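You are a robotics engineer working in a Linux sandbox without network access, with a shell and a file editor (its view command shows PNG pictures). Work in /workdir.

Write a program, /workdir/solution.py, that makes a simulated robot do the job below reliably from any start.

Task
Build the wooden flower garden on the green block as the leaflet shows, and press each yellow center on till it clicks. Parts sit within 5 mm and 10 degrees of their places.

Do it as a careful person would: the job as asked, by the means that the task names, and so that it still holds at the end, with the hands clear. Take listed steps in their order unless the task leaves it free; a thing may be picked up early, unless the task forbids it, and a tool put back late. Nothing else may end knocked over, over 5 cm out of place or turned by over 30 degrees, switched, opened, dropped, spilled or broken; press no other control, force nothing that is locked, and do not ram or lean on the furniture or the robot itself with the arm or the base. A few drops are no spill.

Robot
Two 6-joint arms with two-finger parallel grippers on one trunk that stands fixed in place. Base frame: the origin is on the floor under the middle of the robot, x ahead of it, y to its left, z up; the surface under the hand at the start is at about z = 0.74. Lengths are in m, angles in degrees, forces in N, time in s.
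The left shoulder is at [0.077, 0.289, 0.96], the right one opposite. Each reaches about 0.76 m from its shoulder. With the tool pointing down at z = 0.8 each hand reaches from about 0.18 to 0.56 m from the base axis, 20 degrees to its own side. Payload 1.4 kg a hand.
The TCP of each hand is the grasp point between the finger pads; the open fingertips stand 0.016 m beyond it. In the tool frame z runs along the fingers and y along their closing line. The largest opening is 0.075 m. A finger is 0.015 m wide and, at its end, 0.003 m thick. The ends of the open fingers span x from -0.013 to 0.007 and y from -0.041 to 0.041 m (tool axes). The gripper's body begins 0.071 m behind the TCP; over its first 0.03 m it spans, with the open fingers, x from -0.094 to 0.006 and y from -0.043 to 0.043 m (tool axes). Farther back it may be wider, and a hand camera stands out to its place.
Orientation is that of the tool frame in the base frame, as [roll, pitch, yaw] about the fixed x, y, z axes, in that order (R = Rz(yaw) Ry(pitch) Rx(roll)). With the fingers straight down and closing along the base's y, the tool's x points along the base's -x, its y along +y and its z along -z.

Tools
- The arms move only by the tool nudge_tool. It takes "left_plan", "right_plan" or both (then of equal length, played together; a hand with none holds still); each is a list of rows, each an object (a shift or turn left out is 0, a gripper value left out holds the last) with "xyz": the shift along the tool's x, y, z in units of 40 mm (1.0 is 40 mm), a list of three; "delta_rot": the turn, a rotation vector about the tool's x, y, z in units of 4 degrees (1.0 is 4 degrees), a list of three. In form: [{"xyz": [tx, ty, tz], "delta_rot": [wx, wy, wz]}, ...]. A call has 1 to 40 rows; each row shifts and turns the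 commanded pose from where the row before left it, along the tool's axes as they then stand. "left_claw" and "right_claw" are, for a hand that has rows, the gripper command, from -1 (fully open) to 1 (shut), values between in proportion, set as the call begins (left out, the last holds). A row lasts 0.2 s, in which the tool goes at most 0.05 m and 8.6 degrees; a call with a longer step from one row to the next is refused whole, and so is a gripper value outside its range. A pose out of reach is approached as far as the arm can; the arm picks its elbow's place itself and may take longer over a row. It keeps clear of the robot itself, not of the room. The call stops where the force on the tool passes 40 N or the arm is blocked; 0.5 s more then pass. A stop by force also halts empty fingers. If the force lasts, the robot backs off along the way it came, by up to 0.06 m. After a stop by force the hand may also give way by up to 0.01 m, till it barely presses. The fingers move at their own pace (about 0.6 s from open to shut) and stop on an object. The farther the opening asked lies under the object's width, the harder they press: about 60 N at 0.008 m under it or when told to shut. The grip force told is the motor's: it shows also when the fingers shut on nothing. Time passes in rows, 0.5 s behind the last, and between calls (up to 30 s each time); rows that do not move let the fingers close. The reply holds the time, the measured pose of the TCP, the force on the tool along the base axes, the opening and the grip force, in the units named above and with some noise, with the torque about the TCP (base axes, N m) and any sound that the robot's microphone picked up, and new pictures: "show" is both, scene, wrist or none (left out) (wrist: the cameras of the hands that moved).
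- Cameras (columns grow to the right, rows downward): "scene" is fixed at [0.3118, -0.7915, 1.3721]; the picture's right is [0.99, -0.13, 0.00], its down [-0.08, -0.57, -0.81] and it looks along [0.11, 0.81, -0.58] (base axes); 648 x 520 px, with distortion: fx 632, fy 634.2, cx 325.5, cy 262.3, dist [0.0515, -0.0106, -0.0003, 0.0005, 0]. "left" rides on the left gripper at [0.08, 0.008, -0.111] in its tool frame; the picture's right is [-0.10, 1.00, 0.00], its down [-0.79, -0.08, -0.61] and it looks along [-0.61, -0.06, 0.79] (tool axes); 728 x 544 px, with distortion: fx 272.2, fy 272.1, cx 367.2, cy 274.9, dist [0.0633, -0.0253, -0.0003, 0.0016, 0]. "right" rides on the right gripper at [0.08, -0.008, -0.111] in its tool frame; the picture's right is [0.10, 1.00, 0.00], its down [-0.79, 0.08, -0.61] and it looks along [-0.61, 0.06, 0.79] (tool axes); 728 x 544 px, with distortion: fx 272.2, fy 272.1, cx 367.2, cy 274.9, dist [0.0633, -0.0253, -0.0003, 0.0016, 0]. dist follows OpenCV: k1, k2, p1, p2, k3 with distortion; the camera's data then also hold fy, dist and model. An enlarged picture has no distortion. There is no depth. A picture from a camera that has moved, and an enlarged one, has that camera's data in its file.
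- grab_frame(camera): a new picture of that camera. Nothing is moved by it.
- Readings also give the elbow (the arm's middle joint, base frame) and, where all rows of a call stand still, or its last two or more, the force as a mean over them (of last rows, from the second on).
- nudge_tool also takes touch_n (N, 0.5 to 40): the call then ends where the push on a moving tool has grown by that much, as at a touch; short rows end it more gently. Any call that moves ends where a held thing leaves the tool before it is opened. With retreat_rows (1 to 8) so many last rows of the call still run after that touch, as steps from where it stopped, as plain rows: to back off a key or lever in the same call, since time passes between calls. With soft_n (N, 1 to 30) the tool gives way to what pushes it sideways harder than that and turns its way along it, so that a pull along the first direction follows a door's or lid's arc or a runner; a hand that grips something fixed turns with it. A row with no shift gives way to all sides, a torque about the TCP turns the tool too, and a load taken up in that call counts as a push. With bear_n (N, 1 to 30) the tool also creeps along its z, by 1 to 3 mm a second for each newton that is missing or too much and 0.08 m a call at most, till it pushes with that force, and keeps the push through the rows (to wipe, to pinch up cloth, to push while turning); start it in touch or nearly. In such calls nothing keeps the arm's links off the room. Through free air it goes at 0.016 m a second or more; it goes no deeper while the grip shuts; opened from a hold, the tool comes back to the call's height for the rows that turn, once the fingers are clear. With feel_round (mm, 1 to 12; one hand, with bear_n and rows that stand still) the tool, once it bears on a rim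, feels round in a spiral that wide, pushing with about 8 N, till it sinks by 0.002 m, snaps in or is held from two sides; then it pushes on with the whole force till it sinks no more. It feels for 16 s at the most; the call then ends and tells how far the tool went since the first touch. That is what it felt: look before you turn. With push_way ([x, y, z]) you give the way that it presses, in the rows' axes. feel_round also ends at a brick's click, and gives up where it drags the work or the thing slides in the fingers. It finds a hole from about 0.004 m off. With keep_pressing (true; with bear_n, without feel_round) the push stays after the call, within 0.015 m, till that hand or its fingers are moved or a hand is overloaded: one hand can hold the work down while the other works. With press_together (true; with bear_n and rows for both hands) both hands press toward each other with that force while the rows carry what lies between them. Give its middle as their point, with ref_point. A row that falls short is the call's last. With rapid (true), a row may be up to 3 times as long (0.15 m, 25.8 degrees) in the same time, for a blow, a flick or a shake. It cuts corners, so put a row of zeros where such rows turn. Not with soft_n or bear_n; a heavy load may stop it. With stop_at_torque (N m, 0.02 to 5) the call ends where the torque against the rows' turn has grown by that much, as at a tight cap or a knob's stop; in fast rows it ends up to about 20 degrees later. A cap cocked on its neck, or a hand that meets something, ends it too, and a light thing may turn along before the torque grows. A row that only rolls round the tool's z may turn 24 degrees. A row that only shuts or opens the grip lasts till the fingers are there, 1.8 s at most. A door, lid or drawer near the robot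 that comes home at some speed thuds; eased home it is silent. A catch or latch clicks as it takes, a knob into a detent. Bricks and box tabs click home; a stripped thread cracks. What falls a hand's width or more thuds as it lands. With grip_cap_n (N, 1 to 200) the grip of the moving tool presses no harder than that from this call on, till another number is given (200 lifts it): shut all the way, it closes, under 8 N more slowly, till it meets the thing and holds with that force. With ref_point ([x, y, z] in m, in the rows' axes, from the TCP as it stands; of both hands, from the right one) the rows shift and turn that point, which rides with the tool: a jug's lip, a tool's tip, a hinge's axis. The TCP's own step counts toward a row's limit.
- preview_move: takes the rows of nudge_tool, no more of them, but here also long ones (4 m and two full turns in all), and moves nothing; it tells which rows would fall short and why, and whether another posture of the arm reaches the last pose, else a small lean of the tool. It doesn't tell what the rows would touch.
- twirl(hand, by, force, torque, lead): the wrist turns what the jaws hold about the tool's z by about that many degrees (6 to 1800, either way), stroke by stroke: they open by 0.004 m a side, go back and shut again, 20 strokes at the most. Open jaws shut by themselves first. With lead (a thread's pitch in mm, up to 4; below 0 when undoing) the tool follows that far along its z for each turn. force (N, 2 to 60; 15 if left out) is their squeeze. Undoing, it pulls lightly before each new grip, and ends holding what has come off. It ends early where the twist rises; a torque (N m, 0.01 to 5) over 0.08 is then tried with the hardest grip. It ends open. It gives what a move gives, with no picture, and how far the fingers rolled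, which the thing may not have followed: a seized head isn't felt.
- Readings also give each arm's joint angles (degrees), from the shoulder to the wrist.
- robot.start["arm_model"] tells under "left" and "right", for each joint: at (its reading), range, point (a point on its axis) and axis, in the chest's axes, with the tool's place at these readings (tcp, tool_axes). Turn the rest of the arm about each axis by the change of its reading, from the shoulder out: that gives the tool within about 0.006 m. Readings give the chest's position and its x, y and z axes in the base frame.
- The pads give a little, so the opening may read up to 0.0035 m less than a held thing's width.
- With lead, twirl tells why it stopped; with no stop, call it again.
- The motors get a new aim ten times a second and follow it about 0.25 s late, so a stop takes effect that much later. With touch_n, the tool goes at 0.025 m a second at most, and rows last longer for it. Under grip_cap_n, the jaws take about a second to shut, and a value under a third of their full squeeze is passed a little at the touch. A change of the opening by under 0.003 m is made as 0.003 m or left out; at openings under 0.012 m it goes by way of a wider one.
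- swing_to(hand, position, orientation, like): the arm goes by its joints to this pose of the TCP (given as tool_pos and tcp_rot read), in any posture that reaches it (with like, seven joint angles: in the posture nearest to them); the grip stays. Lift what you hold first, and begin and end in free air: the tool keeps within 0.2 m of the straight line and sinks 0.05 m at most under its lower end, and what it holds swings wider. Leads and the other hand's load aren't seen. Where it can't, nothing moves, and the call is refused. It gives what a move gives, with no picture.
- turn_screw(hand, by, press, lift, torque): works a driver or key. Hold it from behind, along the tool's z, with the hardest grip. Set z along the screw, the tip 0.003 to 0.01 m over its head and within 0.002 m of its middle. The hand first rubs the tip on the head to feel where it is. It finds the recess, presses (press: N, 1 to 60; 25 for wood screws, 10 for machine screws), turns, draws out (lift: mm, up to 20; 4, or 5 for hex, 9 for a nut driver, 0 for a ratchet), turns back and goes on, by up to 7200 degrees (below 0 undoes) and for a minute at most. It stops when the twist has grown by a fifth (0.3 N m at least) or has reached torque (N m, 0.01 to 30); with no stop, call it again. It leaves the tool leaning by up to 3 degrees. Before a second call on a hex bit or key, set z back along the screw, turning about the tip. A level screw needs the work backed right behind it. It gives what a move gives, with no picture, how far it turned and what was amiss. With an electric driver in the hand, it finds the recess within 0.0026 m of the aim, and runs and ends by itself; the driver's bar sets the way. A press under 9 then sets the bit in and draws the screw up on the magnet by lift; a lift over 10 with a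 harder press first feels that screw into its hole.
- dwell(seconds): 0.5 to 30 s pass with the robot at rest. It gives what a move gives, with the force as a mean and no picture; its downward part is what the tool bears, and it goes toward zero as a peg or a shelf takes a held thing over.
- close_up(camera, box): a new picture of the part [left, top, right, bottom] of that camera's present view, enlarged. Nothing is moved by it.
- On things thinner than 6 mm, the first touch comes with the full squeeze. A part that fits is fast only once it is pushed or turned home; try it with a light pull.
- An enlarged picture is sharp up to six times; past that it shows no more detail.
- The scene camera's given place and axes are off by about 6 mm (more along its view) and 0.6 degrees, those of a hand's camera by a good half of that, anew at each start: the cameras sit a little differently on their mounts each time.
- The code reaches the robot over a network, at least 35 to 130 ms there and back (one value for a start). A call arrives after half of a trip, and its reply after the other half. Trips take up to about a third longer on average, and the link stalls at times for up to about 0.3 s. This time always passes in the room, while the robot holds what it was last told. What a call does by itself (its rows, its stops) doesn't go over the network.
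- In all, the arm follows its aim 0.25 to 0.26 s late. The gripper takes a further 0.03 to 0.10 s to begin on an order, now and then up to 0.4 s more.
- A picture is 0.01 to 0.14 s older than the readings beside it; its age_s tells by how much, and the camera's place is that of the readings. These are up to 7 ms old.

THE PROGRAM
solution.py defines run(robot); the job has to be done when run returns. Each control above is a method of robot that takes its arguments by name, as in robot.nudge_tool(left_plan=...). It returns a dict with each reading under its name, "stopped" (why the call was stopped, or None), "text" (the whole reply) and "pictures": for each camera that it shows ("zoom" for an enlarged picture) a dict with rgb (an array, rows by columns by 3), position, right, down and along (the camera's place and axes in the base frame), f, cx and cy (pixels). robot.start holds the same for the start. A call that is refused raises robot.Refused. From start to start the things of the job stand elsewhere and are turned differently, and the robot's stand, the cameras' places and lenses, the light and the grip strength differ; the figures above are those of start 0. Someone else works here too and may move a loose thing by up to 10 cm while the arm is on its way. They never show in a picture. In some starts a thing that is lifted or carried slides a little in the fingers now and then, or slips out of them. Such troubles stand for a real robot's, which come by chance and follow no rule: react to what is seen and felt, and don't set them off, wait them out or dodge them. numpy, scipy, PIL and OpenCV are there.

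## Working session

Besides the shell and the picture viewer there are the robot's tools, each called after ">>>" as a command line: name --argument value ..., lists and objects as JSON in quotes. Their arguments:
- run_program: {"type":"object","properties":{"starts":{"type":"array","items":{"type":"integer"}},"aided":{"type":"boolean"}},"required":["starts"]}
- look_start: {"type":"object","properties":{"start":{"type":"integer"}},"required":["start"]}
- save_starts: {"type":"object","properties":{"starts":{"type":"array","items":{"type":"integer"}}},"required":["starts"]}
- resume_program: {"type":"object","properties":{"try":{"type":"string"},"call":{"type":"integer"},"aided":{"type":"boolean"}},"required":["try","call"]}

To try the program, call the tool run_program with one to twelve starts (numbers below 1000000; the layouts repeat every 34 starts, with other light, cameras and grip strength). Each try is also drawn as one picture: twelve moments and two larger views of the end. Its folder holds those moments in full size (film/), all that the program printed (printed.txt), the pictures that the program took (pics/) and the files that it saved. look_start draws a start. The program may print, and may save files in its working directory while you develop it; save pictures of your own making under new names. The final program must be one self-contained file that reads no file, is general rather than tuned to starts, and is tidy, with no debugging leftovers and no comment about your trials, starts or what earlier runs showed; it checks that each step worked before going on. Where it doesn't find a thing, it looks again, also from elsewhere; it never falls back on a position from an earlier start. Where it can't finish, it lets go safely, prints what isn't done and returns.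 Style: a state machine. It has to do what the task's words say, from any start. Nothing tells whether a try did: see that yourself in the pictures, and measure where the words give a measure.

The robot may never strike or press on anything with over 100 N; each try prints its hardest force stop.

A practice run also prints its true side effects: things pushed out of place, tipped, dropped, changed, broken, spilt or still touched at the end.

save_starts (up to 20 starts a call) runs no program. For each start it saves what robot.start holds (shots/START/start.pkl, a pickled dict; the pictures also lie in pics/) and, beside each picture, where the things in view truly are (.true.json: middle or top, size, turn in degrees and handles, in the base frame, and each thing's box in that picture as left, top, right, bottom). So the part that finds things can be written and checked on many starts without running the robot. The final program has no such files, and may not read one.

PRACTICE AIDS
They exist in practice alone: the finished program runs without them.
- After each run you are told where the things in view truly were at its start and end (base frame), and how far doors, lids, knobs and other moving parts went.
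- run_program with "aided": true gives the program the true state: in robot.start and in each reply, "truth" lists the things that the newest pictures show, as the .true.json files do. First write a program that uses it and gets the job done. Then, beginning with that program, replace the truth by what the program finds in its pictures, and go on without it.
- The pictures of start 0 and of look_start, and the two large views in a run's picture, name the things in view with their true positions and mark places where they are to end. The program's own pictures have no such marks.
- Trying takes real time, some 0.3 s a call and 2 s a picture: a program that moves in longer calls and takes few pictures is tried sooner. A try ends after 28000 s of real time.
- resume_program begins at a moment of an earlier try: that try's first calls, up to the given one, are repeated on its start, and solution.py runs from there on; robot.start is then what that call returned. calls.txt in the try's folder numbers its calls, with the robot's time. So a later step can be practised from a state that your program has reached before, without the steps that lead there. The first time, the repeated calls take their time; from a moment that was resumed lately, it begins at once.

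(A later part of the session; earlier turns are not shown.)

```bash
cd /workdir && cat src/e_arm.py src/f_things.py
```

```text
# --------------------------------------------------------------------------
# An arm: moving it in spite of soft joints, and knowing where it truly is
# --------------------------------------------------------------------------

FULL_OPENING = 0.075
FRICTION_LAG = np.array([[-0.2, -0.85, -0.45, -0.45, -0.33, -0.35], [0.13, 0.6, 0.6, 0.25, 0.27, 0.28]]) * DEG
STIFFNESS = np.array([80, 80, 80, 10, 10, 10.0])  # of the joints, in N m per radian
BACKLASH = np.array([0.115, 0.04, 0.01, 0.02, 0.05, 0.045]) * DEG
SAG = np.array([0, 0.045, 0, 0.45, 0.7, 0]) * DEG
WANDER = np.array([0.07, 0.05, 0.05, 0.1, 0.1, 0.12]) * DEG
ARM_DOUBT = np.diag(np.r_[np.array([1.5, 1.5, 1.5, 2.2, 2.2, 2.2, 0, 0.04, 0.04, 0.25, 0.4, 0]) * DEG, WANDER,
                          np.full(3, 4 * MM), np.full(3, 0.6 * DEG)] ** 2)


def weight_torques(q, side):
    """Roughly what the arm's own weight puts on each joint, in N m."""
    joints, T = arm_chain(q, side)
    masses = np.vstack([joints, apply(T, [-0.04, 0, -0.1])]) @ rot_z(side * q[0])
    levers = [[12.3, 6.2, 7.0, 6.9][k:] @ (masses[k + 1:] - masses[k]) for k in range(4)]
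    return np.array([0, *(lever[0] for lever in levers[:3]), -side * levers[3][1] * np.cos(q[1:4].sum()), 0])


def push_torques(q, side, point, force):
    """The joint torques that make a point of the tool frame push with a force."""
    places = np.array([apply(forward(q + step, side), point) for step in np.vstack([np.zeros(6), np.eye(6) * 1e-5])])
    return (places[1:] - places[0]) @ force / 1e-5


class Arm(Frame):
    """The tool's frame.

    The filter estimates what the readings miss: per joint an offset, a sag under
    weight and an error that wanders with the posture, and the shoulder's true pose.
    """

    def __init__(self, robot, belief, name):
        super().__init__(belief, 24)
        self.robot, self.name, self.side = robot, name, 1 if name == 'right' else -1
        self.errors = np.r_[np.zeros(6), SAG, np.zeros(12)]
        self.doubt(ARM_DOUBT)
        self.lag, self.loose, self.burden, self.q = FRICTION_LAG.copy(), np.zeros(6), np.zeros(6), None
        self.clicks = 0
        self.read(robot.start)
        self.aim, self.adrift = self.told, False

    def true_pose(self, q, errors=None):
        offset, sag, wander, mount = (self.errors if errors is None else errors).reshape(4, 6)
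        T = forward(q + self.loose + offset + wander + sag * (weight_torques(q, self.side) + self.burden), self.side)
        return shifted(twist_pose(mount) @ shifted(T, -shoulder(self.side)), shoulder(self.side))

    def posture(self, T, rounds=3):
        """The readings at which the tool is truly at T, or None out of reach."""
        told = T
        for _ in range(rounds):
            q = inverse(told, self.side)
            if q is None:
                return None
            told = told @ inv(self.true_pose(q)) @ T
        return inverse(told, self.side)

    def world(self):
        return self.true_pose(self.q)

    def levers(self):
        levers, back = np.zeros((6, len(self.belief.cov))), inv(self.world())
        levers[:, self.slot] = np.transpose([pose_twist(back @ self.true_pose(self.q, self.errors + step)) / 1e-5
                                             for step in np.eye(24) * 1e-5])
        return levers

    def correct(self, step):
        self.errors = self.errors + step

    def arrive(self, q):
        """Account for a change of the joint readings."""
        if self.q is not None:
            self.loose = np.clip(self.loose - (q - self.q), -BACKLASH, BACKLASH)
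            travel = np.abs(q - self.q)
            kept = np.exp(-travel.max() / (25 * DEG)) * (1 - 0.25 * np.minimum(travel / (0.3 * DEG), 1))
            own = np.arange(12, 18) + self.slot.start
            self.errors[12:18] *= kept
            self.belief.cov[own, :] *= kept[:, None]
            self.belief.cov[:, own] *= kept
            self.belief.cov[own, own] += (1 - kept ** 2) * WANDER ** 2
        self.q = q

    def read(self, reply):
        name = self.name
        turn = Rotation.from_euler('xyz', reply[name + '_tcp_rot'], degrees=True).as_matrix()
        self.told = pose(reply[name + '_tool_pos'], turn)
        q = inverse(self.told, self.side)
        self.arrive(np.delete(reply[name + '_joint angles'], 2) * DEG if q is None else q)
        self.opening, self.squeeze = reply[name + '_opening'], reply[name + '_finger_force']
        self.force, self.reply = np.array(reply[name + '_ft_force']), reply
        self.clicks += any(line.startswith('heard') and ('snap' in line or 'click' in line)
                           for line in reply['text'].splitlines())

    def send(self, aims, still=0, **options):
        """Take the commanded pose through the aims, one row each.  False if that was cut short."""
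        aims = list(aims) + [aims[-1] if len(aims) else self.aim] * still
        for first in range(0, len(aims), 40):
            rows = []
            for aim in aims[first:first + 40]:
                step = pose_twist(inv(self.aim) @ aim)
                rows.append({'xyz': (step[:3] / 0.04).tolist(), 'delta_rot': (step[3:] / (4 * DEG)).tolist()})
                self.aim = aim
            self.read(self.robot.nudge_tool(**{self.name + '_plan': rows}, **options))
            if self.reply['stopped'] or 'out of reach' in self.reply['text']:
                self.aim, self.adrift = self.told, True
                return False
        return True

    def resync(self):
        """A stop leaves the commanded pose unknown; this sets it anew.  Free air only."""
        told, reply, name = self.told, self.reply, self.name
        self.read(self.robot.swing_to(hand=name, position=reply[name + '_tool_pos'],
                                      orientation=reply[name + '_tcp_rot'], like=reply[name + '_joint angles']))
        self.aim, self.lag = told, FRICTION_LAG.copy()

    def follow(self, path, stride, free, **options):
        """Go through joint postures.  Each command leads by its joint's lag, which is learnt in free air."""
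        here, command = self.q, inverse(self.aim, self.side)
        command, aims = here if command is None else command, [self.aim]
        for goal in path:
            self.arrive(here)
            travel, forth = np.abs(goal - here), (goal > here).astype(int)
            lead = np.where(travel > 0.04 * DEG, self.lag[forth, range(6)], command - here)
            for target, length in ((here + lead, 0.04), (goal + lead, stride)):
                ends = [forward(command + (target - command) * share, self.side) for share in np.linspace(0, 1, 5)]
                steps = np.array([pose_twist(inv(a) @ b) for a, b in zip(ends, ends[1:])])
                rows = 4 * max(norm(steps[:, :3], axis=1).max(), norm(steps[:, 3:], axis=1).max() / 3.3) / length
                shares = np.linspace(0, 1, int(rows) + 2)[1:] if rows > 0.002 else []
                aims += [forward(command + (target - command) * share, self.side) for share in shares]
                command = target
            start, here = here, goal
        done = self.send(aims[1:], **{'still': 1, **options})
        if done and free:
            slid = (travel > 0.3 * DEG) & ((self.q - start) * (goal - start) > 0)
            self.lag[forth, range(6)] += 0.7 * slid * np.clip(goal - self.q, -0.5 * DEG, 0.5 * DEG)
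            self.lag = np.clip(self.lag, FRICTION_LAG - 0.7 * DEG, FRICTION_LAG + 0.7 * DEG)
        return done

# --------------------------------------------------------------------------
# The things of the job
# --------------------------------------------------------------------------

HOLE_DEPTH = 18
CELL = 2 * MM


class Rest:
    """A way in which a shape can lie on the table, and its coloured footprint from above."""

    def __init__(self, shape, colour, turn, symmetry):
        self.symmetry = symmetry
        self.T = pose([0, 0, TABLE - (shape.points @ turn[2]).min()], turn)
        lumps = [apply(self.T, shape.points[lump]) for lump, own in zip(shape.lumps, shape.colours) if own == colour]
        corners = np.vstack(lumps)
        middle = (corners.min(0) + corners.max(0)) / 2
        self.T[:2, 3] -= middle[:2]
        self.height = (middle[2] + corners[:, 2].max()) / 2
        self.lumps = [(lump - middle)[:, :2] for lump in lumps]
        self.reach = max(norm(lump, axis=1).max() for lump in self.lumps)
        steps = int(np.ceil(2 * np.pi / symmetry * self.reach / (7 * MM)))
        self.yaws = np.arange(steps) * 2 * np.pi / symmetry / steps
        rivals = 1 if symmetry > 1 else 2 if self.reach > 0.04 else 10  # a footprint leaves these turns open
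        self.rival_turns = np.arange(rivals) * 2 * np.pi / rivals

    @functools.lru_cache(maxsize=None)
    def stamp(self, yaw):
        """A filter that answers 1 where the colour fills the footprint and not the band around it."""
        half = int(self.reach / CELL) + 7
        inside = np.zeros((2 * half + 1, 2 * half + 1), np.uint8)
        for lump in self.lumps:
            cells = lump @ rot_z(yaw)[:2, :2].T / CELL + half
            cv2.fillConvexPoly(inside, cv2.convexHull(np.int32(cells[:, ::-1] * 8)), 1, shift=3)
        away = cv2.distanceTransform(1 - inside, cv2.DIST_L2, 3)
        band = (away > 2) & (away < 6)
        return np.float32(inside / inside.sum() - band / band.sum())


class Kind:
    """What things of a kind share.  Symmetry is the number of equal turns about the upright axis.

    The swivel is how many degrees a part may turn about that axis between the pads.
    A part with feet (mm) stands only in a hole, and its feet have to be seen before it goes in.
    """

    def __init__(self, shape, colour, symmetry, holds=(), lying=(), feet=(), swivel=0):
        self.shape, self.colour, self.symmetry, self.holds, self.swivel = shape, colour, symmetry, holds, swivel
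        self.support, self.feet = 0.5 if colour == 'wood' else 0.68, np.array(feet) * MM
        self.rests = [Rest(shape, colour, np.eye(3), symmetry)] * (not feet)
        self.rests += [Rest(shape, colour, turn, 1) for turn in lying]


# The place of the finger pads (mm), the hand's heading (degrees), the width (mm), and how much of the part is hidden.
Hold = collections.namedtuple('Hold', 'pads heading width cost', defaults=[0])

ROUND = 24
KINDS = {
    'lawn': Kind(LAWN, 'lawn', 1),
    'holder': Kind(HOLDER, 'wood', 1),
    'fence': Kind(fence_shape(), 'white', 2, [Hold((x, 0, 47), 0, 6, (x - 9) ** 2 / 900) for x in range(-54, 19, 18)],
                  feet=[(-60, 0, 0), (60, 0, 0)]),
    'toadstool': Kind(TOADSTOOL, 'red', ROUND, [Hold((0, 0, 36), 0, 32)], [rot_y(72.5 * DEG), rot_y(95 * DEG)]),
    'leaf': Kind(leaf_shape(), 'green', 2, [Hold((0, 0, 8), 90, 60), Hold((17, 0, 8), 0, 20),
                                            Hold((-17, 0, 8), 0, 20, 2)], swivel=6),
    'center': Kind(CENTER, 'yellow', ROUND, [Hold((0, 0, 9), 0, 19)]),
    **{name + ' stem': Kind(stem_shape(height), 'green', ROUND, [Hold((0, 0, height - 36), 0, 8)], feet=[(0, 0, 0)])
       for name, height in STEM_HEIGHTS.items()},
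    **{colour + ' blossom': Kind(blossom_shape(colour), colour, 6, [Hold((0, 0, 8), 90, 55)], swivel=3)
       for colour in ('pink', 'purple', 'red')},
}


class Thing(Frame):
    """A block or part.  Its parent is the hand or thing that carries it; on the table it has none."""

    def __init__(self, belief, name):
        super().__init__(belief)
        self.name, self.kind, self.shape = name, KINDS[name], KINDS[name].shape
        self.eyes, self.placed, self.packed = [], False, name in HOLDER_PLACES

    @property
    def found(self):
        return bool(self.eyes) and (not isinstance(self.parent, Thing) or self.parent.found)

    @property
    def certain(self):
        """Seen from two places well apart, which rules out a likeness printed on the leaflet."""
        return self.found and (self.parent is not None or norm(np.ptp(self.eyes, axis=0)) > 0.04)

    @property
    def upright(self):
        return tilt_of(self.world()) < 25 * DEG

    def forget(self):
        """It is not where it was believed to be, and so perhaps neither is the holder that it stood in."""
        self.eyes = []
        if self.packed and self.parent:
            self.parent.eyes = []

    def lay(self, T, shift=60, turn=25):
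        """Believe it to lie on the table at T, give or take so many mm and degrees."""
        self.put(None, T, np.zeros((6, 6)))
        self.stir(shift, turn)

    def stir(self, shift=2, turn=3):
        """Allow for a loose thing having been nudged."""
        if self.parent is None:
            lever = carry(pose(self.local[:3, 3] - apply(self.local, self.shape.middle), self.local[:3, :3]))
            rock = 0.15 if self.upright else 1.5
            self.doubt(lever @ spread([shift, shift, 0.3], [rock, rock, turn]) @ lever.T)
        elif self.packed:
            self.doubt(spread(0.6, np.array([0.5, 0.1, 0.15] if self.name == 'fence' else 0.85) * min(turn, 5)))

    def handy(self):
        """The pose to grip it at.  The fence has play in the holder and is tipped away from the stems."""
        if self.name != 'fence' or not self.packed:
            return self.world()
        return self.world() @ at_mm(z=9) @ pose(turn=rot_x(4 * DEG)) @ at_mm(z=-9)

    def cloud(self):
        return apply(self.world(), self.shape.cloud)
```

```bash
cd /workdir && cat src/g_sight.py src/i_crew.py
```

```text
# --------------------------------------------------------------------------
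# Seeing: keeping the belief in step with the pictures
# --------------------------------------------------------------------------

SEARCH_GRID = np.stack(np.meshgrid(np.arange(0.14, 0.76, CELL), np.arange(-0.66, 0.46, CELL), 0, indexing='ij'),
                       -1)[:, :, 0]


def peaks(answers, least, apart):
    """The cells of the highest few answers."""
    for _ in range(4):
        row, column = np.unravel_index(answers.argmax(), answers.shape)
        if answers[row, column] < least:
            return
        yield row, column
        cv2.circle(answers, (int(column), int(row)), int(apart / CELL) + 2, 0, -1)


class Hand(Arm):
    """An arm with its camera, whose true mount is found from how the fingers show."""

    def __init__(self, robot, belief, name):
        super().__init__(robot, belief, name)
        picture = Picture(robot.start['pictures'][name])
        self.camera, self.has_bearings = Frame(belief), False
        self.mishaps = []  # tool poses at which something went wrong
        self.dice = np.random.default_rng(0)
        self.camera.put(self, inv(self.told) @ picture.told, spread(3, 0.35))
        guess, cov, _ = belief.relation(self.camera, self)
        palm = Shape('dark', [box((-99, 9), (-70, 70), (-100, -42))])
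        fit = Fit(picture, finger_shape(round(self.opening / MM), False), guess, cov, [(palm, guess)])
        if fit.support > 0.5:
            belief.learn(self.camera, self, fit)

    @property
    def shape(self):
        return finger_shape(round(self.opening / MM), True)


class View:
    """One picture of a hand's camera, held against the believed things."""

    def __init__(self, hand, data, things):
        self.hand, self.picture, self.things = hand, Picture(data), things
        self.belief, self.camera = hand.belief, hand.camera

    def screens(self, thing):
        back = inv(self.camera.world())
        others = [other for other in self.things if other.found and other is not thing]
        return [(other.shape, back @ other.world()) for other in (self.hand, *others)]

    def sees(self, points, screens):
        """Which points of the camera's frame are in the picture and behind no screen."""
        free = self.picture.shows(self.picture.project(points)) & (points[:, 2] > 0.02)
        for screen, place in screens:
            back = inv(place)
            free[free] = ~screen.hides(back[:3, 3], apply(back, points[free]), 0.5 * MM)
        return free

    def filled(self, thing, T=None):
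        """The share of a thing that is in sight, and the share of that which shows its colour."""
        T = inv(self.camera.world()) @ thing.world() if T is None else T
        points = apply(T, thing.shape.core(thing.kind.colour))
        free = self.sees(points + unit(points) * -4 * MM, self.screens(thing))
        if not free.any():
            return 0.0, 0.0
        columns, rows = np.int32(self.picture.project(points[free]) + 0.5).T
        return free.mean(), self.picture.mask(thing.kind.colour)[rows, columns].mean()

    def fit(self, thing, restarts=0, start=None, least=None):
        """The best fit of a thing near where it is believed to be, or near a start.  None if it is poor."""
        guess, cov, _ = self.belief.relation(self.camera, thing)
        scope = None if start is None else spread(3 + 40 * thing.shape.radius, 4)
        screens, dice = self.screens(thing), self.hand.dice
        best = Fit(self.picture, thing.shape, guess, cov, screens, start, scope)
        for attempt in range(restarts):
            if best.support > 0.96:
                break
            if start is None and (attempt % 3 != 1 or best.support < 0.25):
                around, scatter, scope = guess, cov * (attempt > 0), cov / 6
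            elif best.support > 0.25:
                around, scatter, scope = best.T, best.cov * 100, best.cov * 400
            else:
                break
            around = around @ twist_pose(dice.multivariate_normal(np.zeros(6), scatter))
            best = max(best, Fit(self.picture, thing.shape, guess, cov, screens, around, scope),
                       key=lambda fit: fit.count)
        change = pose_twist(inv(guess) @ best.T)
        good = best.support > (least or thing.kind.support) and best.count >= 9 and change @ inv(cov) @ change < 45
        return best if good else None

    def observe(self, thing, restarts=0, start=None):
        return self.accept(thing, self.fit(thing, restarts, start))

    def glance(self, thing):
        """Let a fit move a thing's estimate, but leave the last word to a closer view."""
        fit = self.fit(thing, 6)
        if fit:
            self.belief.learn(self.camera, thing, fit, for_good=False)
        return fit

    def accept(self, thing, fit):
        """Learn from a fit, if there is one.  A large correction is fitted anew before it counts."""
        if fit and norm(pose_twist(inv(fit.guess) @ fit.T)[3:5]) > 1.5 * DEG:
            self.belief.learn(self.camera, thing, fit, for_good=False)
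            fit = self.fit(thing, 6, fit.T) or fit
        if fit:
            self.belief.learn(self.camera, thing, fit)
            thing.eyes.append(self.camera.world()[:3, 3])
        return fit

    def track(self, thing):
        """Observe a loose thing where it was, or else close by."""
        fit = self.observe(thing)
        if not fit and self.filled(thing)[0] > 0.4:
            cov = self.belief.cov.copy()
            thing.stir(6, 8)
            fit = self.fit(thing, 6, least=thing.kind.support + 0.1)
            if not (fit and self.merit(thing, fit) > 0 and self.accept(thing, fit)):
                self.belief.cov, fit = cov, None
        return fit

    def guesses(self, thing):
        """Sets of rival poses on the table where a thing's colour has the form of its footprint."""
        picture, back = self.picture, inv(self.camera.world())
        mask = np.float32(picture.mask(thing.kind.colour))
        for other in self.things:
            if other.found and other is not thing and other.kind.colour == thing.kind.colour:
                pixels = picture.project(apply(back @ other.world(), other.shape.points))
                for lump in other.shape.lumps:
                    cv2.fillConvexPoly(mask, cv2.convexHull(np.int32(np.clip(pixels[lump], -3000, 3000))), 0)
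        for rest in thing.kind.rests:
            grid = apply(back, SEARCH_GRID + rest.height * UP)
            above = cv2.remap(mask, np.float32(picture.project(grid)), None, cv2.INTER_LINEAR) * (grid[..., 2] > 0.03)
            answers = np.array([cv2.filter2D(above, -1, rest.stamp(yaw), borderType=cv2.BORDER_CONSTANT)
                                for yaw in rest.yaws])
            for cell in peaks(answers.max(0), 0.42 if thing.name != 'holder' else 0.3, rest.reach):
                yaw = rest.yaws[answers[:, cell[0], cell[1]].argmax()]
                yield [pose(SEARCH_GRID[cell], rot_z(yaw + turn)) @ rest.T for turn in rest.rival_turns]

    def merit(self, thing, fit):
        """How well the picture bears a fit out.  The holder is known best by the stems that stand in it."""
        stems = [other.name for other in self.things if other.packed and 'stem' in other.name]
        if not fit or thing.name != 'holder' or not stems:
            return fit.count * fit.support if fit else 0
        posts = [(*HOLDER_PLACES[name], z) for name in stems for z in range(6, 50, 4)]
        pixels = self.picture.project(apply(fit.T, np.array(posts) * MM))
        columns, rows = np.int32(pixels[self.picture.shows(pixels)] + 0.5).T
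        return fit.count * (self.picture.mask('green')[rows, columns].sum() / len(posts) - 0.3)

    def find(self, thing):
        """Search for a thing whose place is not known."""
        back, holder = inv(self.camera.world()), self.things[1]
        if thing.packed and holder.found:
            thing.put(holder, at_mm(*HOLDER_PLACES[thing.name], -HOLE_DEPTH), np.zeros((6, 6)))
            thing.stir()
            if self.track(thing):
                return True
        finds = []
        for T in itertools.chain.from_iterable(self.guesses(thing)):
            thing.lay(T)
            fit = self.fit(thing, 3, back @ T)
            if self.merit(thing, fit) > 0:
                sight, coloured = self.filled(thing, fit.T)
                if sight > 0.6 and coloured > thing.kind.support - 0.15:
                    finds.append((-self.merit(thing, fit), T, fit.T))
        for _, T, start in sorted(finds, key=COST):
            thing.lay(T)
            if self.observe(thing, 0, start):
                return True
        return False

    def take_bearings(self, lawn):
        """The lawn block tells how far off a hand's readings are.  False if this picture cannot be trusted."""
        if not lawn.found:
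            return self.find(lawn)
        if self.accept(lawn, self.fit(lawn, 2, least=0.58 if self.hand.has_bearings else None)):
            return True
        if self.hand.has_bearings and self.filled(lawn)[0] < 0.5:
            return True
        for rivals in self.guesses(lawn):
            T = min(rivals, key=lambda T: abs(wrap(yaw_of(T) - yaw_of(lawn.world()))))
            start = inv(self.camera.world()) @ T
            for _ in range(2):
                if self.observe(lawn, 3, start):
                    return True
                self.hand.doubt(ARM_DOUBT / 10)
                lawn.doubt(spread([40, 40, 0], [0, 0, 15]))
        return False

    def review(self):
        """Check every thing that is not in a hand or in its place, and search for the missing."""
        if not self.take_bearings(self.things[0]):
            return
        self.hand.has_bearings = True
        loose = [thing for thing in self.things[1:] if not thing.placed and not isinstance(thing.parent, Hand)]
        for thing in loose:
            if thing.found and not self.track(thing):
                sight, coloured = self.filled(thing)
                if sight > 0.6 and coloured < 0.3 or sight > 0.8 and not thing.certain:
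                    thing.forget()
        for thing in loose:
            if not thing.found:
                self.find(thing)

# --------------------------------------------------------------------------
# What a hand can do
# --------------------------------------------------------------------------

IN_FINGERS = spread([2, 0.3, 2], [0.8, 2.5, 0.8])


class Setback(Exception):
    """Something did not go as planned."""


class Worker(Hand):
    """A hand that moves, looks and grips among the things."""

    def __init__(self, robot, belief, name, things):
        super().__init__(robot, belief, name)
        self.things, self.load, self.parked = things, None, False

    @property
    def holding(self):
        return self.squeeze > 10 and self.opening > 2 * MM

    def reach(self, T):
        q = self.posture(T)
        if q is None or leeway(q) < -2 * DEG:
            raise Setback('out of reach')
        return q

    def move(self, path, stride, free=True, **options):
        self.parked, self.burden = False, np.zeros(6)
        done = self.follow(path, stride, free, **options)
        if self.load and not self.holding:
            raise Setback(f'the {self.load.name} has slipped out of the fingers')
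        if not done:
            raise Setback('the hand ran into something')

    def travel(self, goal, **options):
        """Go to a posture over everything."""
        if self.adrift:
            self.adrift = False
            self.resync()
        path = room_for(self.load, self.things).route(self, goal, self.load)
        if not path:
            raise Setback('there is no free way')
        self.move(path, 0.04, **options)

    def park(self):
        if not self.parked:
            self.travel(inverse(pose([0.26, -0.38 * self.side, 1.04], tool_turn(0, 15 * DEG)), self.side))
            self.parked = True

    def glide(self, T, stride=0.02, free=False, **options):
        """Go straight to a true pose nearby."""
        here = self.world()
        step = pose_twist(inv(here) @ T)
        shares = np.linspace(0, 1, int(max(norm(step[:3]) / 0.025, norm(step[3:]) / (6 * DEG))) + 2)[1:]
        self.move([self.reach(between(here, T, share)) for share in shares], stride, free, **options)

    def lift(self, height, **options):
        self.glide(shifted(self.world(), height * UP), **options)

    def withdraw(self):
        """Rise in one plain row, which also works after a stop and close to the trunk."""
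        for ahead in (0, 0.02):
            if self.send([shifted(self.aim, [ahead, 0, 0.035])], 1):
                break
        self.burden = np.zeros(6)

    def settle(self, T, above):
        """Come down on T from a pose above it, every joint with a run-up, which makes it stop true."""
        near = self.reach(T)
        run_up = self.reach(above) - near
        self.move([near + np.copysign(np.maximum(np.abs(run_up), 0.6 * DEG), run_up)], 0.02)
        self.move([near], 0.005)

    def bear(self, T, force, **options):
        """Stay at T and push the held part with a force, by leading each joint as its softness needs."""
        torques = push_torques(self.q, self.side, self.load.local[:3, 3], force)
        friction = self.lag.mean(0) + np.tanh(torques / 0.5) * (self.lag[1] - self.lag[0]) / 2
        self.burden = -torques
        target = forward(self.reach(T) + friction + torques / STIFFNESS, self.side)
        step = pose_twist(inv(self.aim) @ target)
        rows = int(max(norm(step[:3]) / 0.005, norm(step[3:]) / (2 * DEG))) + 1
        return self.send([between(self.aim, target, (k + 1) / rows) for k in range(rows)], 1, **options)

    def claw(self, opening):
        return {self.name + '_claw': 1 - 2 * opening / FULL_OPENING}

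    def fingers(self, opening, **options):
        self.send([], 4, **self.claw(opening), **options)

    def view(self):
        """The picture that came with the last move, else a new one."""
        pictures = self.reply['pictures']
        if self.name not in pictures:
            pictures.update(self.robot.grab_frame(camera=self.name)['pictures'])
        return View(self, pictures[self.name], self.things)

    def close_up(self, wide, points):
        """An enlarged view of some points of the base frame."""
        picture = wide.picture
        pixels = picture.project(apply(inv(self.camera.world()), points))
        size = np.array([picture.width, picture.height])
        half = size * np.clip(((np.ptp(pixels, axis=0) + 24) / size).max(), 1 / 6, 0.6) / 2
        middle = np.clip((pixels.min(0) + pixels.max(0)) / 2, half, size - half)
        box = np.r_[middle - half, middle + half].round().astype(int).tolist()
        view = View(self, self.robot.close_up(camera=self.name, box=box)['pictures']['zoom'], self.things)
        self.told = view.picture.told @ inv(picture.told) @ self.told
        self.arrive(inverse(self.told, self.side))
        return view

    def see_load(self, view, share=1.0):
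        """Fit the held part.  It is taken to have slid only if that explains the picture clearly better."""
        self.loosen(0.1)
        still, cov = view.fit(self.load, 3), self.belief.cov.copy()
        self.loosen(share)
        slid = view.fit(self.load, 18, least=0.85 if self.load.name == 'fence' else None)
        if still and not (slid and slid.count > 1.1 * still.count + 2):
            self.belief.cov = cov
            return view.accept(self.load, still)
        return view.accept(self.load, slid)

    def loosen(self, share=1.0):
        """Allow for the held part having slid between the pads."""
        lever = carry(inv(pose(PAD * UP)) @ self.load.local)
        swivel = carry(pose(-apply(inv(self.load.local), PAD * UP)))[:, 5] * self.load.kind.swivel * DEG
        self.load.doubt((lever @ IN_FINGERS @ lever.T + np.outer(swivel, swivel)) * share ** 2)
```

```bash
cd /workdir && cat src/h_plan.py
```

```text
# --------------------------------------------------------------------------
# Planning: grips, ways through the air, and spots to set a part down between
# --------------------------------------------------------------------------

PAD, HOVER, ARM_RADIUS = 10 * MM, 45 * MM, 55 * MM
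LEANS = np.array([-34, -26, -17, -8, 0, 8, 15, 22, 29, 35, 41]) * DEG
STEEP_LEANS = np.array([-90, -72, -56, -48, -41, 48, 55, 63, 72, 90]) * DEG
PRESS_FORCE = 30
NEVER, RELAY_COST = 1000.0, 4.0

Way = collections.namedtuple('Way', 'cost hand grip T')
Haul = collections.namedtuple('Haul', 'cost part hand grip spot')


class Grip:
    """The tool's pose T in a part's frame.  To straddle is to open wide enough to pass a blossom."""

    def __init__(self, hold, lean, straddle=False):
        pads, heading, width, _ = hold
        turn = tool_turn(heading * DEG, lean)
        dip = 6 * (np.cos(lean) - 1) + 5.5 * abs(np.sin(lean))  # of the fingertips' corner, in mm
        self.T = pose((np.array(pads) + dip * UP) * MM - turn[:, 2] * PAD, turn)
        self.width, self.lean = width * MM, lean
        self.wide, self.slack = (min(max(width + more, 64 * straddle) * MM, FULL_OPENING) for more in (18, 9))


def equal_poses(thing, T):
    count = thing.kind.symmetry
    return [T @ pose(turn=rot_z(2 * np.pi * k / count)) for k in range(count)]


def nearest_equal(thing, T, wish):
    return min(equal_poses(thing, T), key=lambda same: norm(same - wish))


class Space:
    """The room a hand has among some things, given as clouds of points.

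    The leaflet leans back somewhere behind the parts and is not measured, so
    reaching past the far edge of the ground that they cover counts as a risk.
    """

    def __init__(self, clouds, ground):
        self.points = np.vstack([TRUNK, *clouds])
        self.tall = self.points[self.points[:, 2] > TABLE + 0.06]
        self.lanes = np.arange(-0.8, 0.8, 0.02)
        aside = np.maximum(np.abs(self.lanes[:, None] - ground[:, 1]) - 0.06, 0)
        self.edge = (ground[:, 0] - 0.3 * aside).max(1)

    def gap(self, shape, T):
        return shape.gap(apply(inv(T), self.points))

    def arm_gap(self, hand, q):
        """How far the forearm and the wrist stay from the things."""
        joints, gaps = arm_chain(q, hand.side)[0], []
        for start, link in zip(joints[1:3], np.diff(joints[1:], axis=0)):
            shares = np.clip((self.tall - start) @ link / (link @ link), 0, 1)
            gaps.append(norm(self.tall - start - np.outer(shares, link), axis=1).min() - ARM_RADIUS)
        return min(gaps)

    def overreach(self, shape, T):
        x, y, z = apply(T, shape.corners).T
        return max((x - np.interp(y, self.lanes, self.edge) - 0.35 * (z - TABLE)).max(), 0)

    def cost(self, hand, T, opening, rise, force=0):
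        """How awkward it is to come straight down to T from that far above, and to press there."""
        shape, error = finger_shape(round(opening / MM), True), hand.told @ inv(hand.world())
        heights = apply(T, shape.corners)[:, 2] - TABLE
        if heights.min() < 0.5 * MM:
            return NEVER
        if leeway(inverse(error @ T, hand.side)) < 0:
            return NEVER
        postures = [hand.posture(shifted(T, up * UP), 1) for up in (0, rise)]
        room = min(map(leeway, postures))
        if room < 3 * DEG:
            return NEVER
        if force:
            postures += [postures[0] + push_torques(postures[0], hand.side, 2 * PAD * UP, -force * UP) / STIFFNESS]
            room = min(room, leeway(postures[-1]) + 6 * DEG)
        gap = min(body_gap(shape, forward(q, hand.side)) for q in postures)
        if gap < 2 * MM or room < 3 * DEG:
            return NEVER
        gap = min(gap, heights[shape.corners[:, 2] < 0].min(), self.arm_gap(hand, postures[0]),
                  *(self.gap(shape, shifted(T, up * UP)) for up in np.linspace(0, 1.5 * rise, 4)))
        if gap < 2 * MM:
            return NEVER
        twisted = (postures[0][4] - np.pi / 2) ** 2 + 0.2 * postures[0][5] ** 2
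        wary = sum(3 * np.exp(-norm((mishap - T) * [5, 5, 5, 25]) ** 2 / 4) for mishap in hand.mishaps)
        blind = 6 * (self.gap(SIGHTLINE, shifted(T, (rise - 0.02) * UP)) < 0)
        return (6 * np.exp(-room / (9 * DEG)) + 8 * np.exp(-gap / (5 * MM)) + twisted + wary + blind
                + (self.overreach(shape, T) / (20 * MM)) ** 2)

    def best(self, hand, part, T, grip, step=None):
        """The handiest way among a part's poses that look the same as T: on the table, or at a step's goal."""
        how = (grip.slack, step.depth + 0.02, step.force) if step else (grip.wide, HOVER)
        way = min((Way(self.cost(hand, same @ grip.T, *how), hand, grip, same) for same in equal_poses(part, T)),
                  key=COST)
        if part.placed and self.gap(finger_shape(round(grip.width / MM), True), way.T @ grip.T) < 2 * MM:
            return way._replace(cost=NEVER)
        return way

    def route(self, hand, goal, load):
        """Postures that lead to the goal posture over everything, or None."""
        error = inv(hand.told) @ hand.world()
        solids = [(hand.shape, error)] + ([(load.shape, error @ load.local)] if load else [])

        def room(q):
            T = forward(q, hand.side)
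            gap = min(min(self.gap(shape, T @ at), apply(T @ at, shape.corners)[:, 2].min() - TABLE)
                      for shape, at in solids)
            gap = min(gap, self.arm_gap(hand, q) + 0.008, body_gap(hand.shape, T) + 0.008)
            return gap, self.overreach(hand.shape, T @ error)

        def leg(a, b, ends):
            start, end = forward(a, hand.side), forward(b, hand.side)
            length = norm(start[:3, 3] - end[:3, 3]) + 0.12 * np.abs(a - b).max()
            risk = 0.0
            for q in np.linspace(a, b, int(length / 0.012) + 3)[1:]:
                gap, over = room(q)
                place = forward(q, hand.side)[:3, 3]
                least = min(0.016, *(near - 0.002 + 0.1 * norm(place - at) for at, near, _ in ends))
                if gap < least:
                    return NEVER
                risk = max(risk, 8 * (0.03 - gap) * (least == 0.016), 8 * (over - max(far for *_, far in ends)))
            return length + risk

        def stations(q):
            T = forward(q, hand.side)
            inward = unit((shoulder(hand.side) - T[:3, 3]) * [1, 1, 0])
            raised = [inverse(shifted(T, up * UP + back * inward), hand.side)
                      for up in (0.04, 0.09, 0.14, 0.19, 0.25, 0.31) for back in (0, 0.06, 0.14) if back < up]
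            return [q] + [station for station in raised if leeway(station) > 2 * DEG]

        ends = [(forward(q, hand.side)[:3, 3], *room(q)) for q in (hand.q, goal)]
        outs, ins = ([(leg(station, q, ends) if station is not q else 0, station) for station in stations(q)]
                     for q in (hand.q, goal))
        best, path = NEVER, None
        for (out, a), (back, b) in sorted(itertools.product(outs, ins), key=lambda pair: pair[0][0] + pair[1][0]):
            if out + back + 0.12 * np.abs(a - b).max() < best:
                cost = out + back + leg(a, b, ends)
                if cost < best:
                    best, path = cost, [a] * (a is not hand.q) + [b] * (b is not goal) + [goal]
        return path


class Step:
    """One part of the leaflet: its kind, what it goes onto, where (mm), and how deep (mm).

    Once a part is on, the verdict on how it sits is 'good', 'askew', or None until it has been seen.
    """

    def __init__(self, name, base, place, depth):
        self.name, self.base, self.seat, self.depth = name, base, at_mm(*place), depth * MM
        self.gates = [(self.depth, 2 if base.name == 'lawn' else 1)]  # heights where it may stick, and tries at each
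        self.gates += [(42 * MM, 6)] * (name == 'leaf')  # the shoulder below the stem's thin tip
        self.force = PRESS_FORCE * (name == 'center')
        self.part, self.verdict = None, None
        self.hauls = self.searches = self.looks = self.doubts = 0

    def goal(self):
        return self.base.world() @ self.seat

    def play(self):
        """The covariance of where the part may lie once it is on."""
        if self.base.name == 'lawn':
            return spread([0.3, 0.3, 0.1], [1.5, 0.2, 0.2] if self.name == 'fence' else [2, 2, 0])
        return spread([0.3, 0.3, 0.2], [1, 1, 0 if self.name == 'center' else 12])


def leaflet(things):
    named = {thing.name: thing for thing in things}
    lawn, stems = named['lawn'], [(named[size + ' stem'], STEM_HEIGHTS[size]) for size in ('short', 'middling', 'long')]
    return [Step('fence', lawn, (*FENCE_SLOT, -HOLE_DEPTH), HOLE_DEPTH),
            Step('toadstool', lawn, (*TOADSTOOL_HOLE, -HOLE_DEPTH), HOLE_DEPTH),
            *(Step(size + ' stem', lawn, (*STEM_HOLES[size], -HOLE_DEPTH), HOLE_DEPTH)
              for size in ('long', 'middling', 'short')),
            *(Step('leaf', stem, (0, 0, height - 60), 60) for stem, height in stems),
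            *(Step(colour + ' blossom', stem, (0, 0, height - 18), 18)
              for colour, (stem, height) in zip(('pink', 'red', 'purple'), stems)),
            *(Step('center', stem, (0, 0, height - 9), 9) for stem, height in stems)]


def room_for(part, things, done=(), onto=None):
    """The space among all things but the part, as it is now or as it will be when some steps are done.

    What is on the stem that the part goes onto stays below it.  Until the holder is found, its stems may be anywhere.
    """
    found = [thing for thing in things if thing.found and not isinstance(thing.parent, Hand)]
    ground = np.vstack([[0.42, 0, TABLE], *(apply(thing.world(), thing.shape.corners) for thing in found)])
    below = [thing for thing in found if onto not in (None, things[0]) and thing.parent is onto]
    clouds = [thing.cloud() for thing in found if thing not in (part, *below) and not (done and thing.packed)]
    goals = {things[0].name: things[0].world()}
    for step in done:
        goals[step.name] = goals[step.base.name] @ step.seat
        if step.base is not onto:
            clouds.append(apply(goals[step.name], KINDS[step.name].shape.cloud))
    if not things[1].found and any(thing.packed for thing in things):
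        clouds.append(SEARCH_GRID[::8, ::8].reshape(-1, 3) + (TABLE + 0.18) * UP)
    return Space(clouds, ground)


def ways(space, hands, part, T, step=None):
    """For every hand and grip, the best way to come down on a part at T, or to put it on at a step's goal."""
    straddle = part.placed and part.name == 'leaf'
    leans = np.r_[LEANS, STEEP_LEANS] if straddle or not part.upright else LEANS
    for hand, hold, lean in itertools.product(hands, part.kind.holds, leans):
        way = space.best(hand, part, T, Grip(hold, lean, straddle), step)
        poor_view = ((lean - 8 * DEG) / (20 * DEG)) ** 2 + 6 * (lean < -20 * DEG)
        yield way._replace(cost=way.cost + (poor_view + hold.cost) * bool(step))


def spots(part, things):
    """Free places on the table amid the things, the most central and roomy first."""
    found = [thing for thing in things if thing.found]
    hull = ConvexHull(np.vstack([apply(thing.world(), thing.shape.corners)[:, :2] for thing in found]))
    others = cKDTree(np.vstack([thing.cloud()[:, :2] for thing in found if thing is not part]))
    grid = SEARCH_GRID[::10, :440:10].reshape(-1, 3)[:, :2]
    inside = -(grid @ hull.equations[:, :2].T + hull.equations[:, 2]).max(1)
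    room = others.query(grid)[0] - part.shape.radius
    cost = norm(grid - [0.36, -0.04], axis=1) - 3 * np.minimum(room, 0.045) - 3 * np.minimum(inside, 0.02)
    return [grid[k] for k in np.argsort(cost) if room[k] > 0.015 and inside[k] > 0][:14]


def suits(rest, part, way):
    """Whether a grip keeps the hand off the table when the part lies so."""
    corners = apply(way.grip.T, finger_shape(round(way.grip.wide / MM), True).corners)
    return way.cost < NEVER and any(apply(T, corners)[:, 2].min() > TABLE for T in equal_poses(part, rest.T))


def relay(part, picks, places, now, later, things, limit):
    """The cheapest haul under a limit to a spot, by one of the picks now and then by one of the places' grips."""
    best, picks, places = Haul(limit, part, None, None, None), sorted(picks, key=COST), sorted(places, key=COST)
    for rest in part.kind.rests[:1] if part.upright else part.kind.rests:
        firsts, seconds = ([way for way in some if suits(rest, part, way)][:3] for some in (picks, places))
        yaws = np.arange(0, 2 * np.pi / rest.symmetry, 22.5 * DEG)
        for spot, yaw in itertools.product(spots(part, things), yaws):
            if not (firsts and seconds) or best.cost < firsts[0].cost + seconds[0].cost + RELAY_COST + 0.5:
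                break
            T = pose([*spot, 0], rot_z(yaw)) @ rest.T
            first = min((way._replace(cost=way.cost + now.best(way.hand, part, T, way.grip).cost) for way in firsts),
                        key=COST)
            if first.cost + RELAY_COST < best.cost:
                second = min(way.cost + later.best(way.hand, part, T, way.grip).cost for way in seconds)
                best = min(best, Haul(first.cost + second + RELAY_COST, part, first.hand, first.grip, T), key=COST)
    return best if best.hand else None


def plan(step, part, hands, things):
    """The cheapest haul: straight to the part's place, or to a spot where it can be gripped anew."""
    space = room_for(part, things)
    picks = list(ways(space, hands, part, part.handy()))
    places = list(ways(room_for(part, things, onto=step.base), hands, part, step.goal(), step))
    best = min((Haul(pick.cost + place.cost, part, pick.hand, pick.grip, None) for pick, place in zip(picks, places)),
               key=COST)
    return relay(part, picks, places, space, space, things, best.cost) or best


def plan_straightening(step, hands, things):
    """The cheapest grip by which to turn a part that sits askew."""
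    space, part, hauls = room_for(step.part, things), step.part, []
    for way in ways(space, hands, part, part.world()):
        after = space.cost(way.hand, nearest_equal(part, step.goal(), way.T) @ way.grip.T, way.grip.slack, HOVER)
        hauls.append(Haul(way.cost + after, part, way.hand, way.grip, None))
    return min(hauls, key=COST)


def plan_ahead(steps, part, hands, things):
    """A haul that gets a part out from behind the flowers before they stand, if that pays."""
    last = max(number for number, step in enumerate(steps) if step.name == part.name)
    now, later = room_for(part, things), room_for(part, things, steps[:last])
    picks, hemmed = (list(ways(space, hands, part, part.world())) for space in (now, later))
    if min(hemmed, key=COST).cost < min(picks, key=COST).cost + 2.5:
        return None
    stem = next(step for step in steps if step.name == steps[last].base.name)
    there = room_for(part, things, steps[:last], steps[last].base)
    places = ways(there, hands, part, stem.goal() @ steps[last].seat, steps[last])
    return relay(part, picks, places, now, later, things, NEVER)


def clear_share(eye, points, colour, solids):
    """The share of some points of a colour that an eye can make out among solids."""
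    hidden = np.zeros(len(points), bool)
    for shape, T in solids:
        hidden |= shape.hides(apply(inv(T), eye), apply(inv(T), points), 2 * MM, colour)
    return 1 - hidden.mean()


def sight_poses(hand, step, T):
    """Tool poses above and beside T, best first, that show both the held part's foot and the mouth that it is at."""
    part, space = hand.load, room_for(hand.load, hand.things)
    others = [(thing.shape, thing.world()) for thing in hand.things if thing.found and thing not in (part, step.base)]
    around = box((-4, 4), (-4, 4), (-3, 3)) * MM
    mouth = apply(step.goal(), around + step.depth * UP)
    axes = np.array([np.cross(T[:3, 1], UP), T[:3, 1], UP])
    poses = []
    for offset in np.array(list(itertools.product((0, 14, 28), (0, -16, 16), (14, 28)))) * MM:
        tool = shifted(T, offset @ axes)
        eye, held = apply(tool, hand.camera.local[:3, 3]), tool @ part.local
        clear = (2 * clear_share(eye, mouth, step.base.kind.colour, others + [(part.shape, held), (hand.shape, tool)])
                 + clear_share(eye, apply(held, around), part.kind.colour, others + [(step.base.shape, step.base.world())]))
        cost = min(space.cost(hand, tool, hand.opening, 0), NEVER) / 2 - 8 * clear + norm(offset) / (15 * MM)
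        if cost < NEVER / 4 and space.gap(part.shape, held) > 6 * MM:
            poses.append((cost, tool))
    return [tool for _, tool in sorted(poses, key=COST)]


def vantages(hands, thing, things):
    """Hands and tool poses, best first, from which the camera looks at a thing from near by."""
    space, middle = room_for(None, things), apply(thing.world(), thing.shape.middle)
    others = [(other.shape, other.world()) for other in things if other.found and other is not thing]
    marks = apply(thing.world(), thing.shape.core(thing.kind.colour))
    poses = []
    for hand, heading, up, back in itertools.product(hands, np.arange(-80, 81, 40) * DEG, (0.06, 0.1, 0.15), (1, -1)):
        T = pose(middle + up * UP + rot_z(heading) @ [-0.3 * up * back, 0, 0], tool_turn(heading, 12 * DEG * back))
        cost = space.cost(hand, T, FULL_OPENING, 0.02)
        if cost < NEVER and space.gap(hand.shape, T) > 0.015:
            clear = clear_share(apply(T, hand.camera.local[:3, 3]), marks, thing.kind.colour, others)
            poses.append((cost / 2 - 6 * clear + up / 0.05 + hand.parked - back, hand, T))
    return [(hand, T) for _, hand, T in sorted(poses, key=COST)]
```

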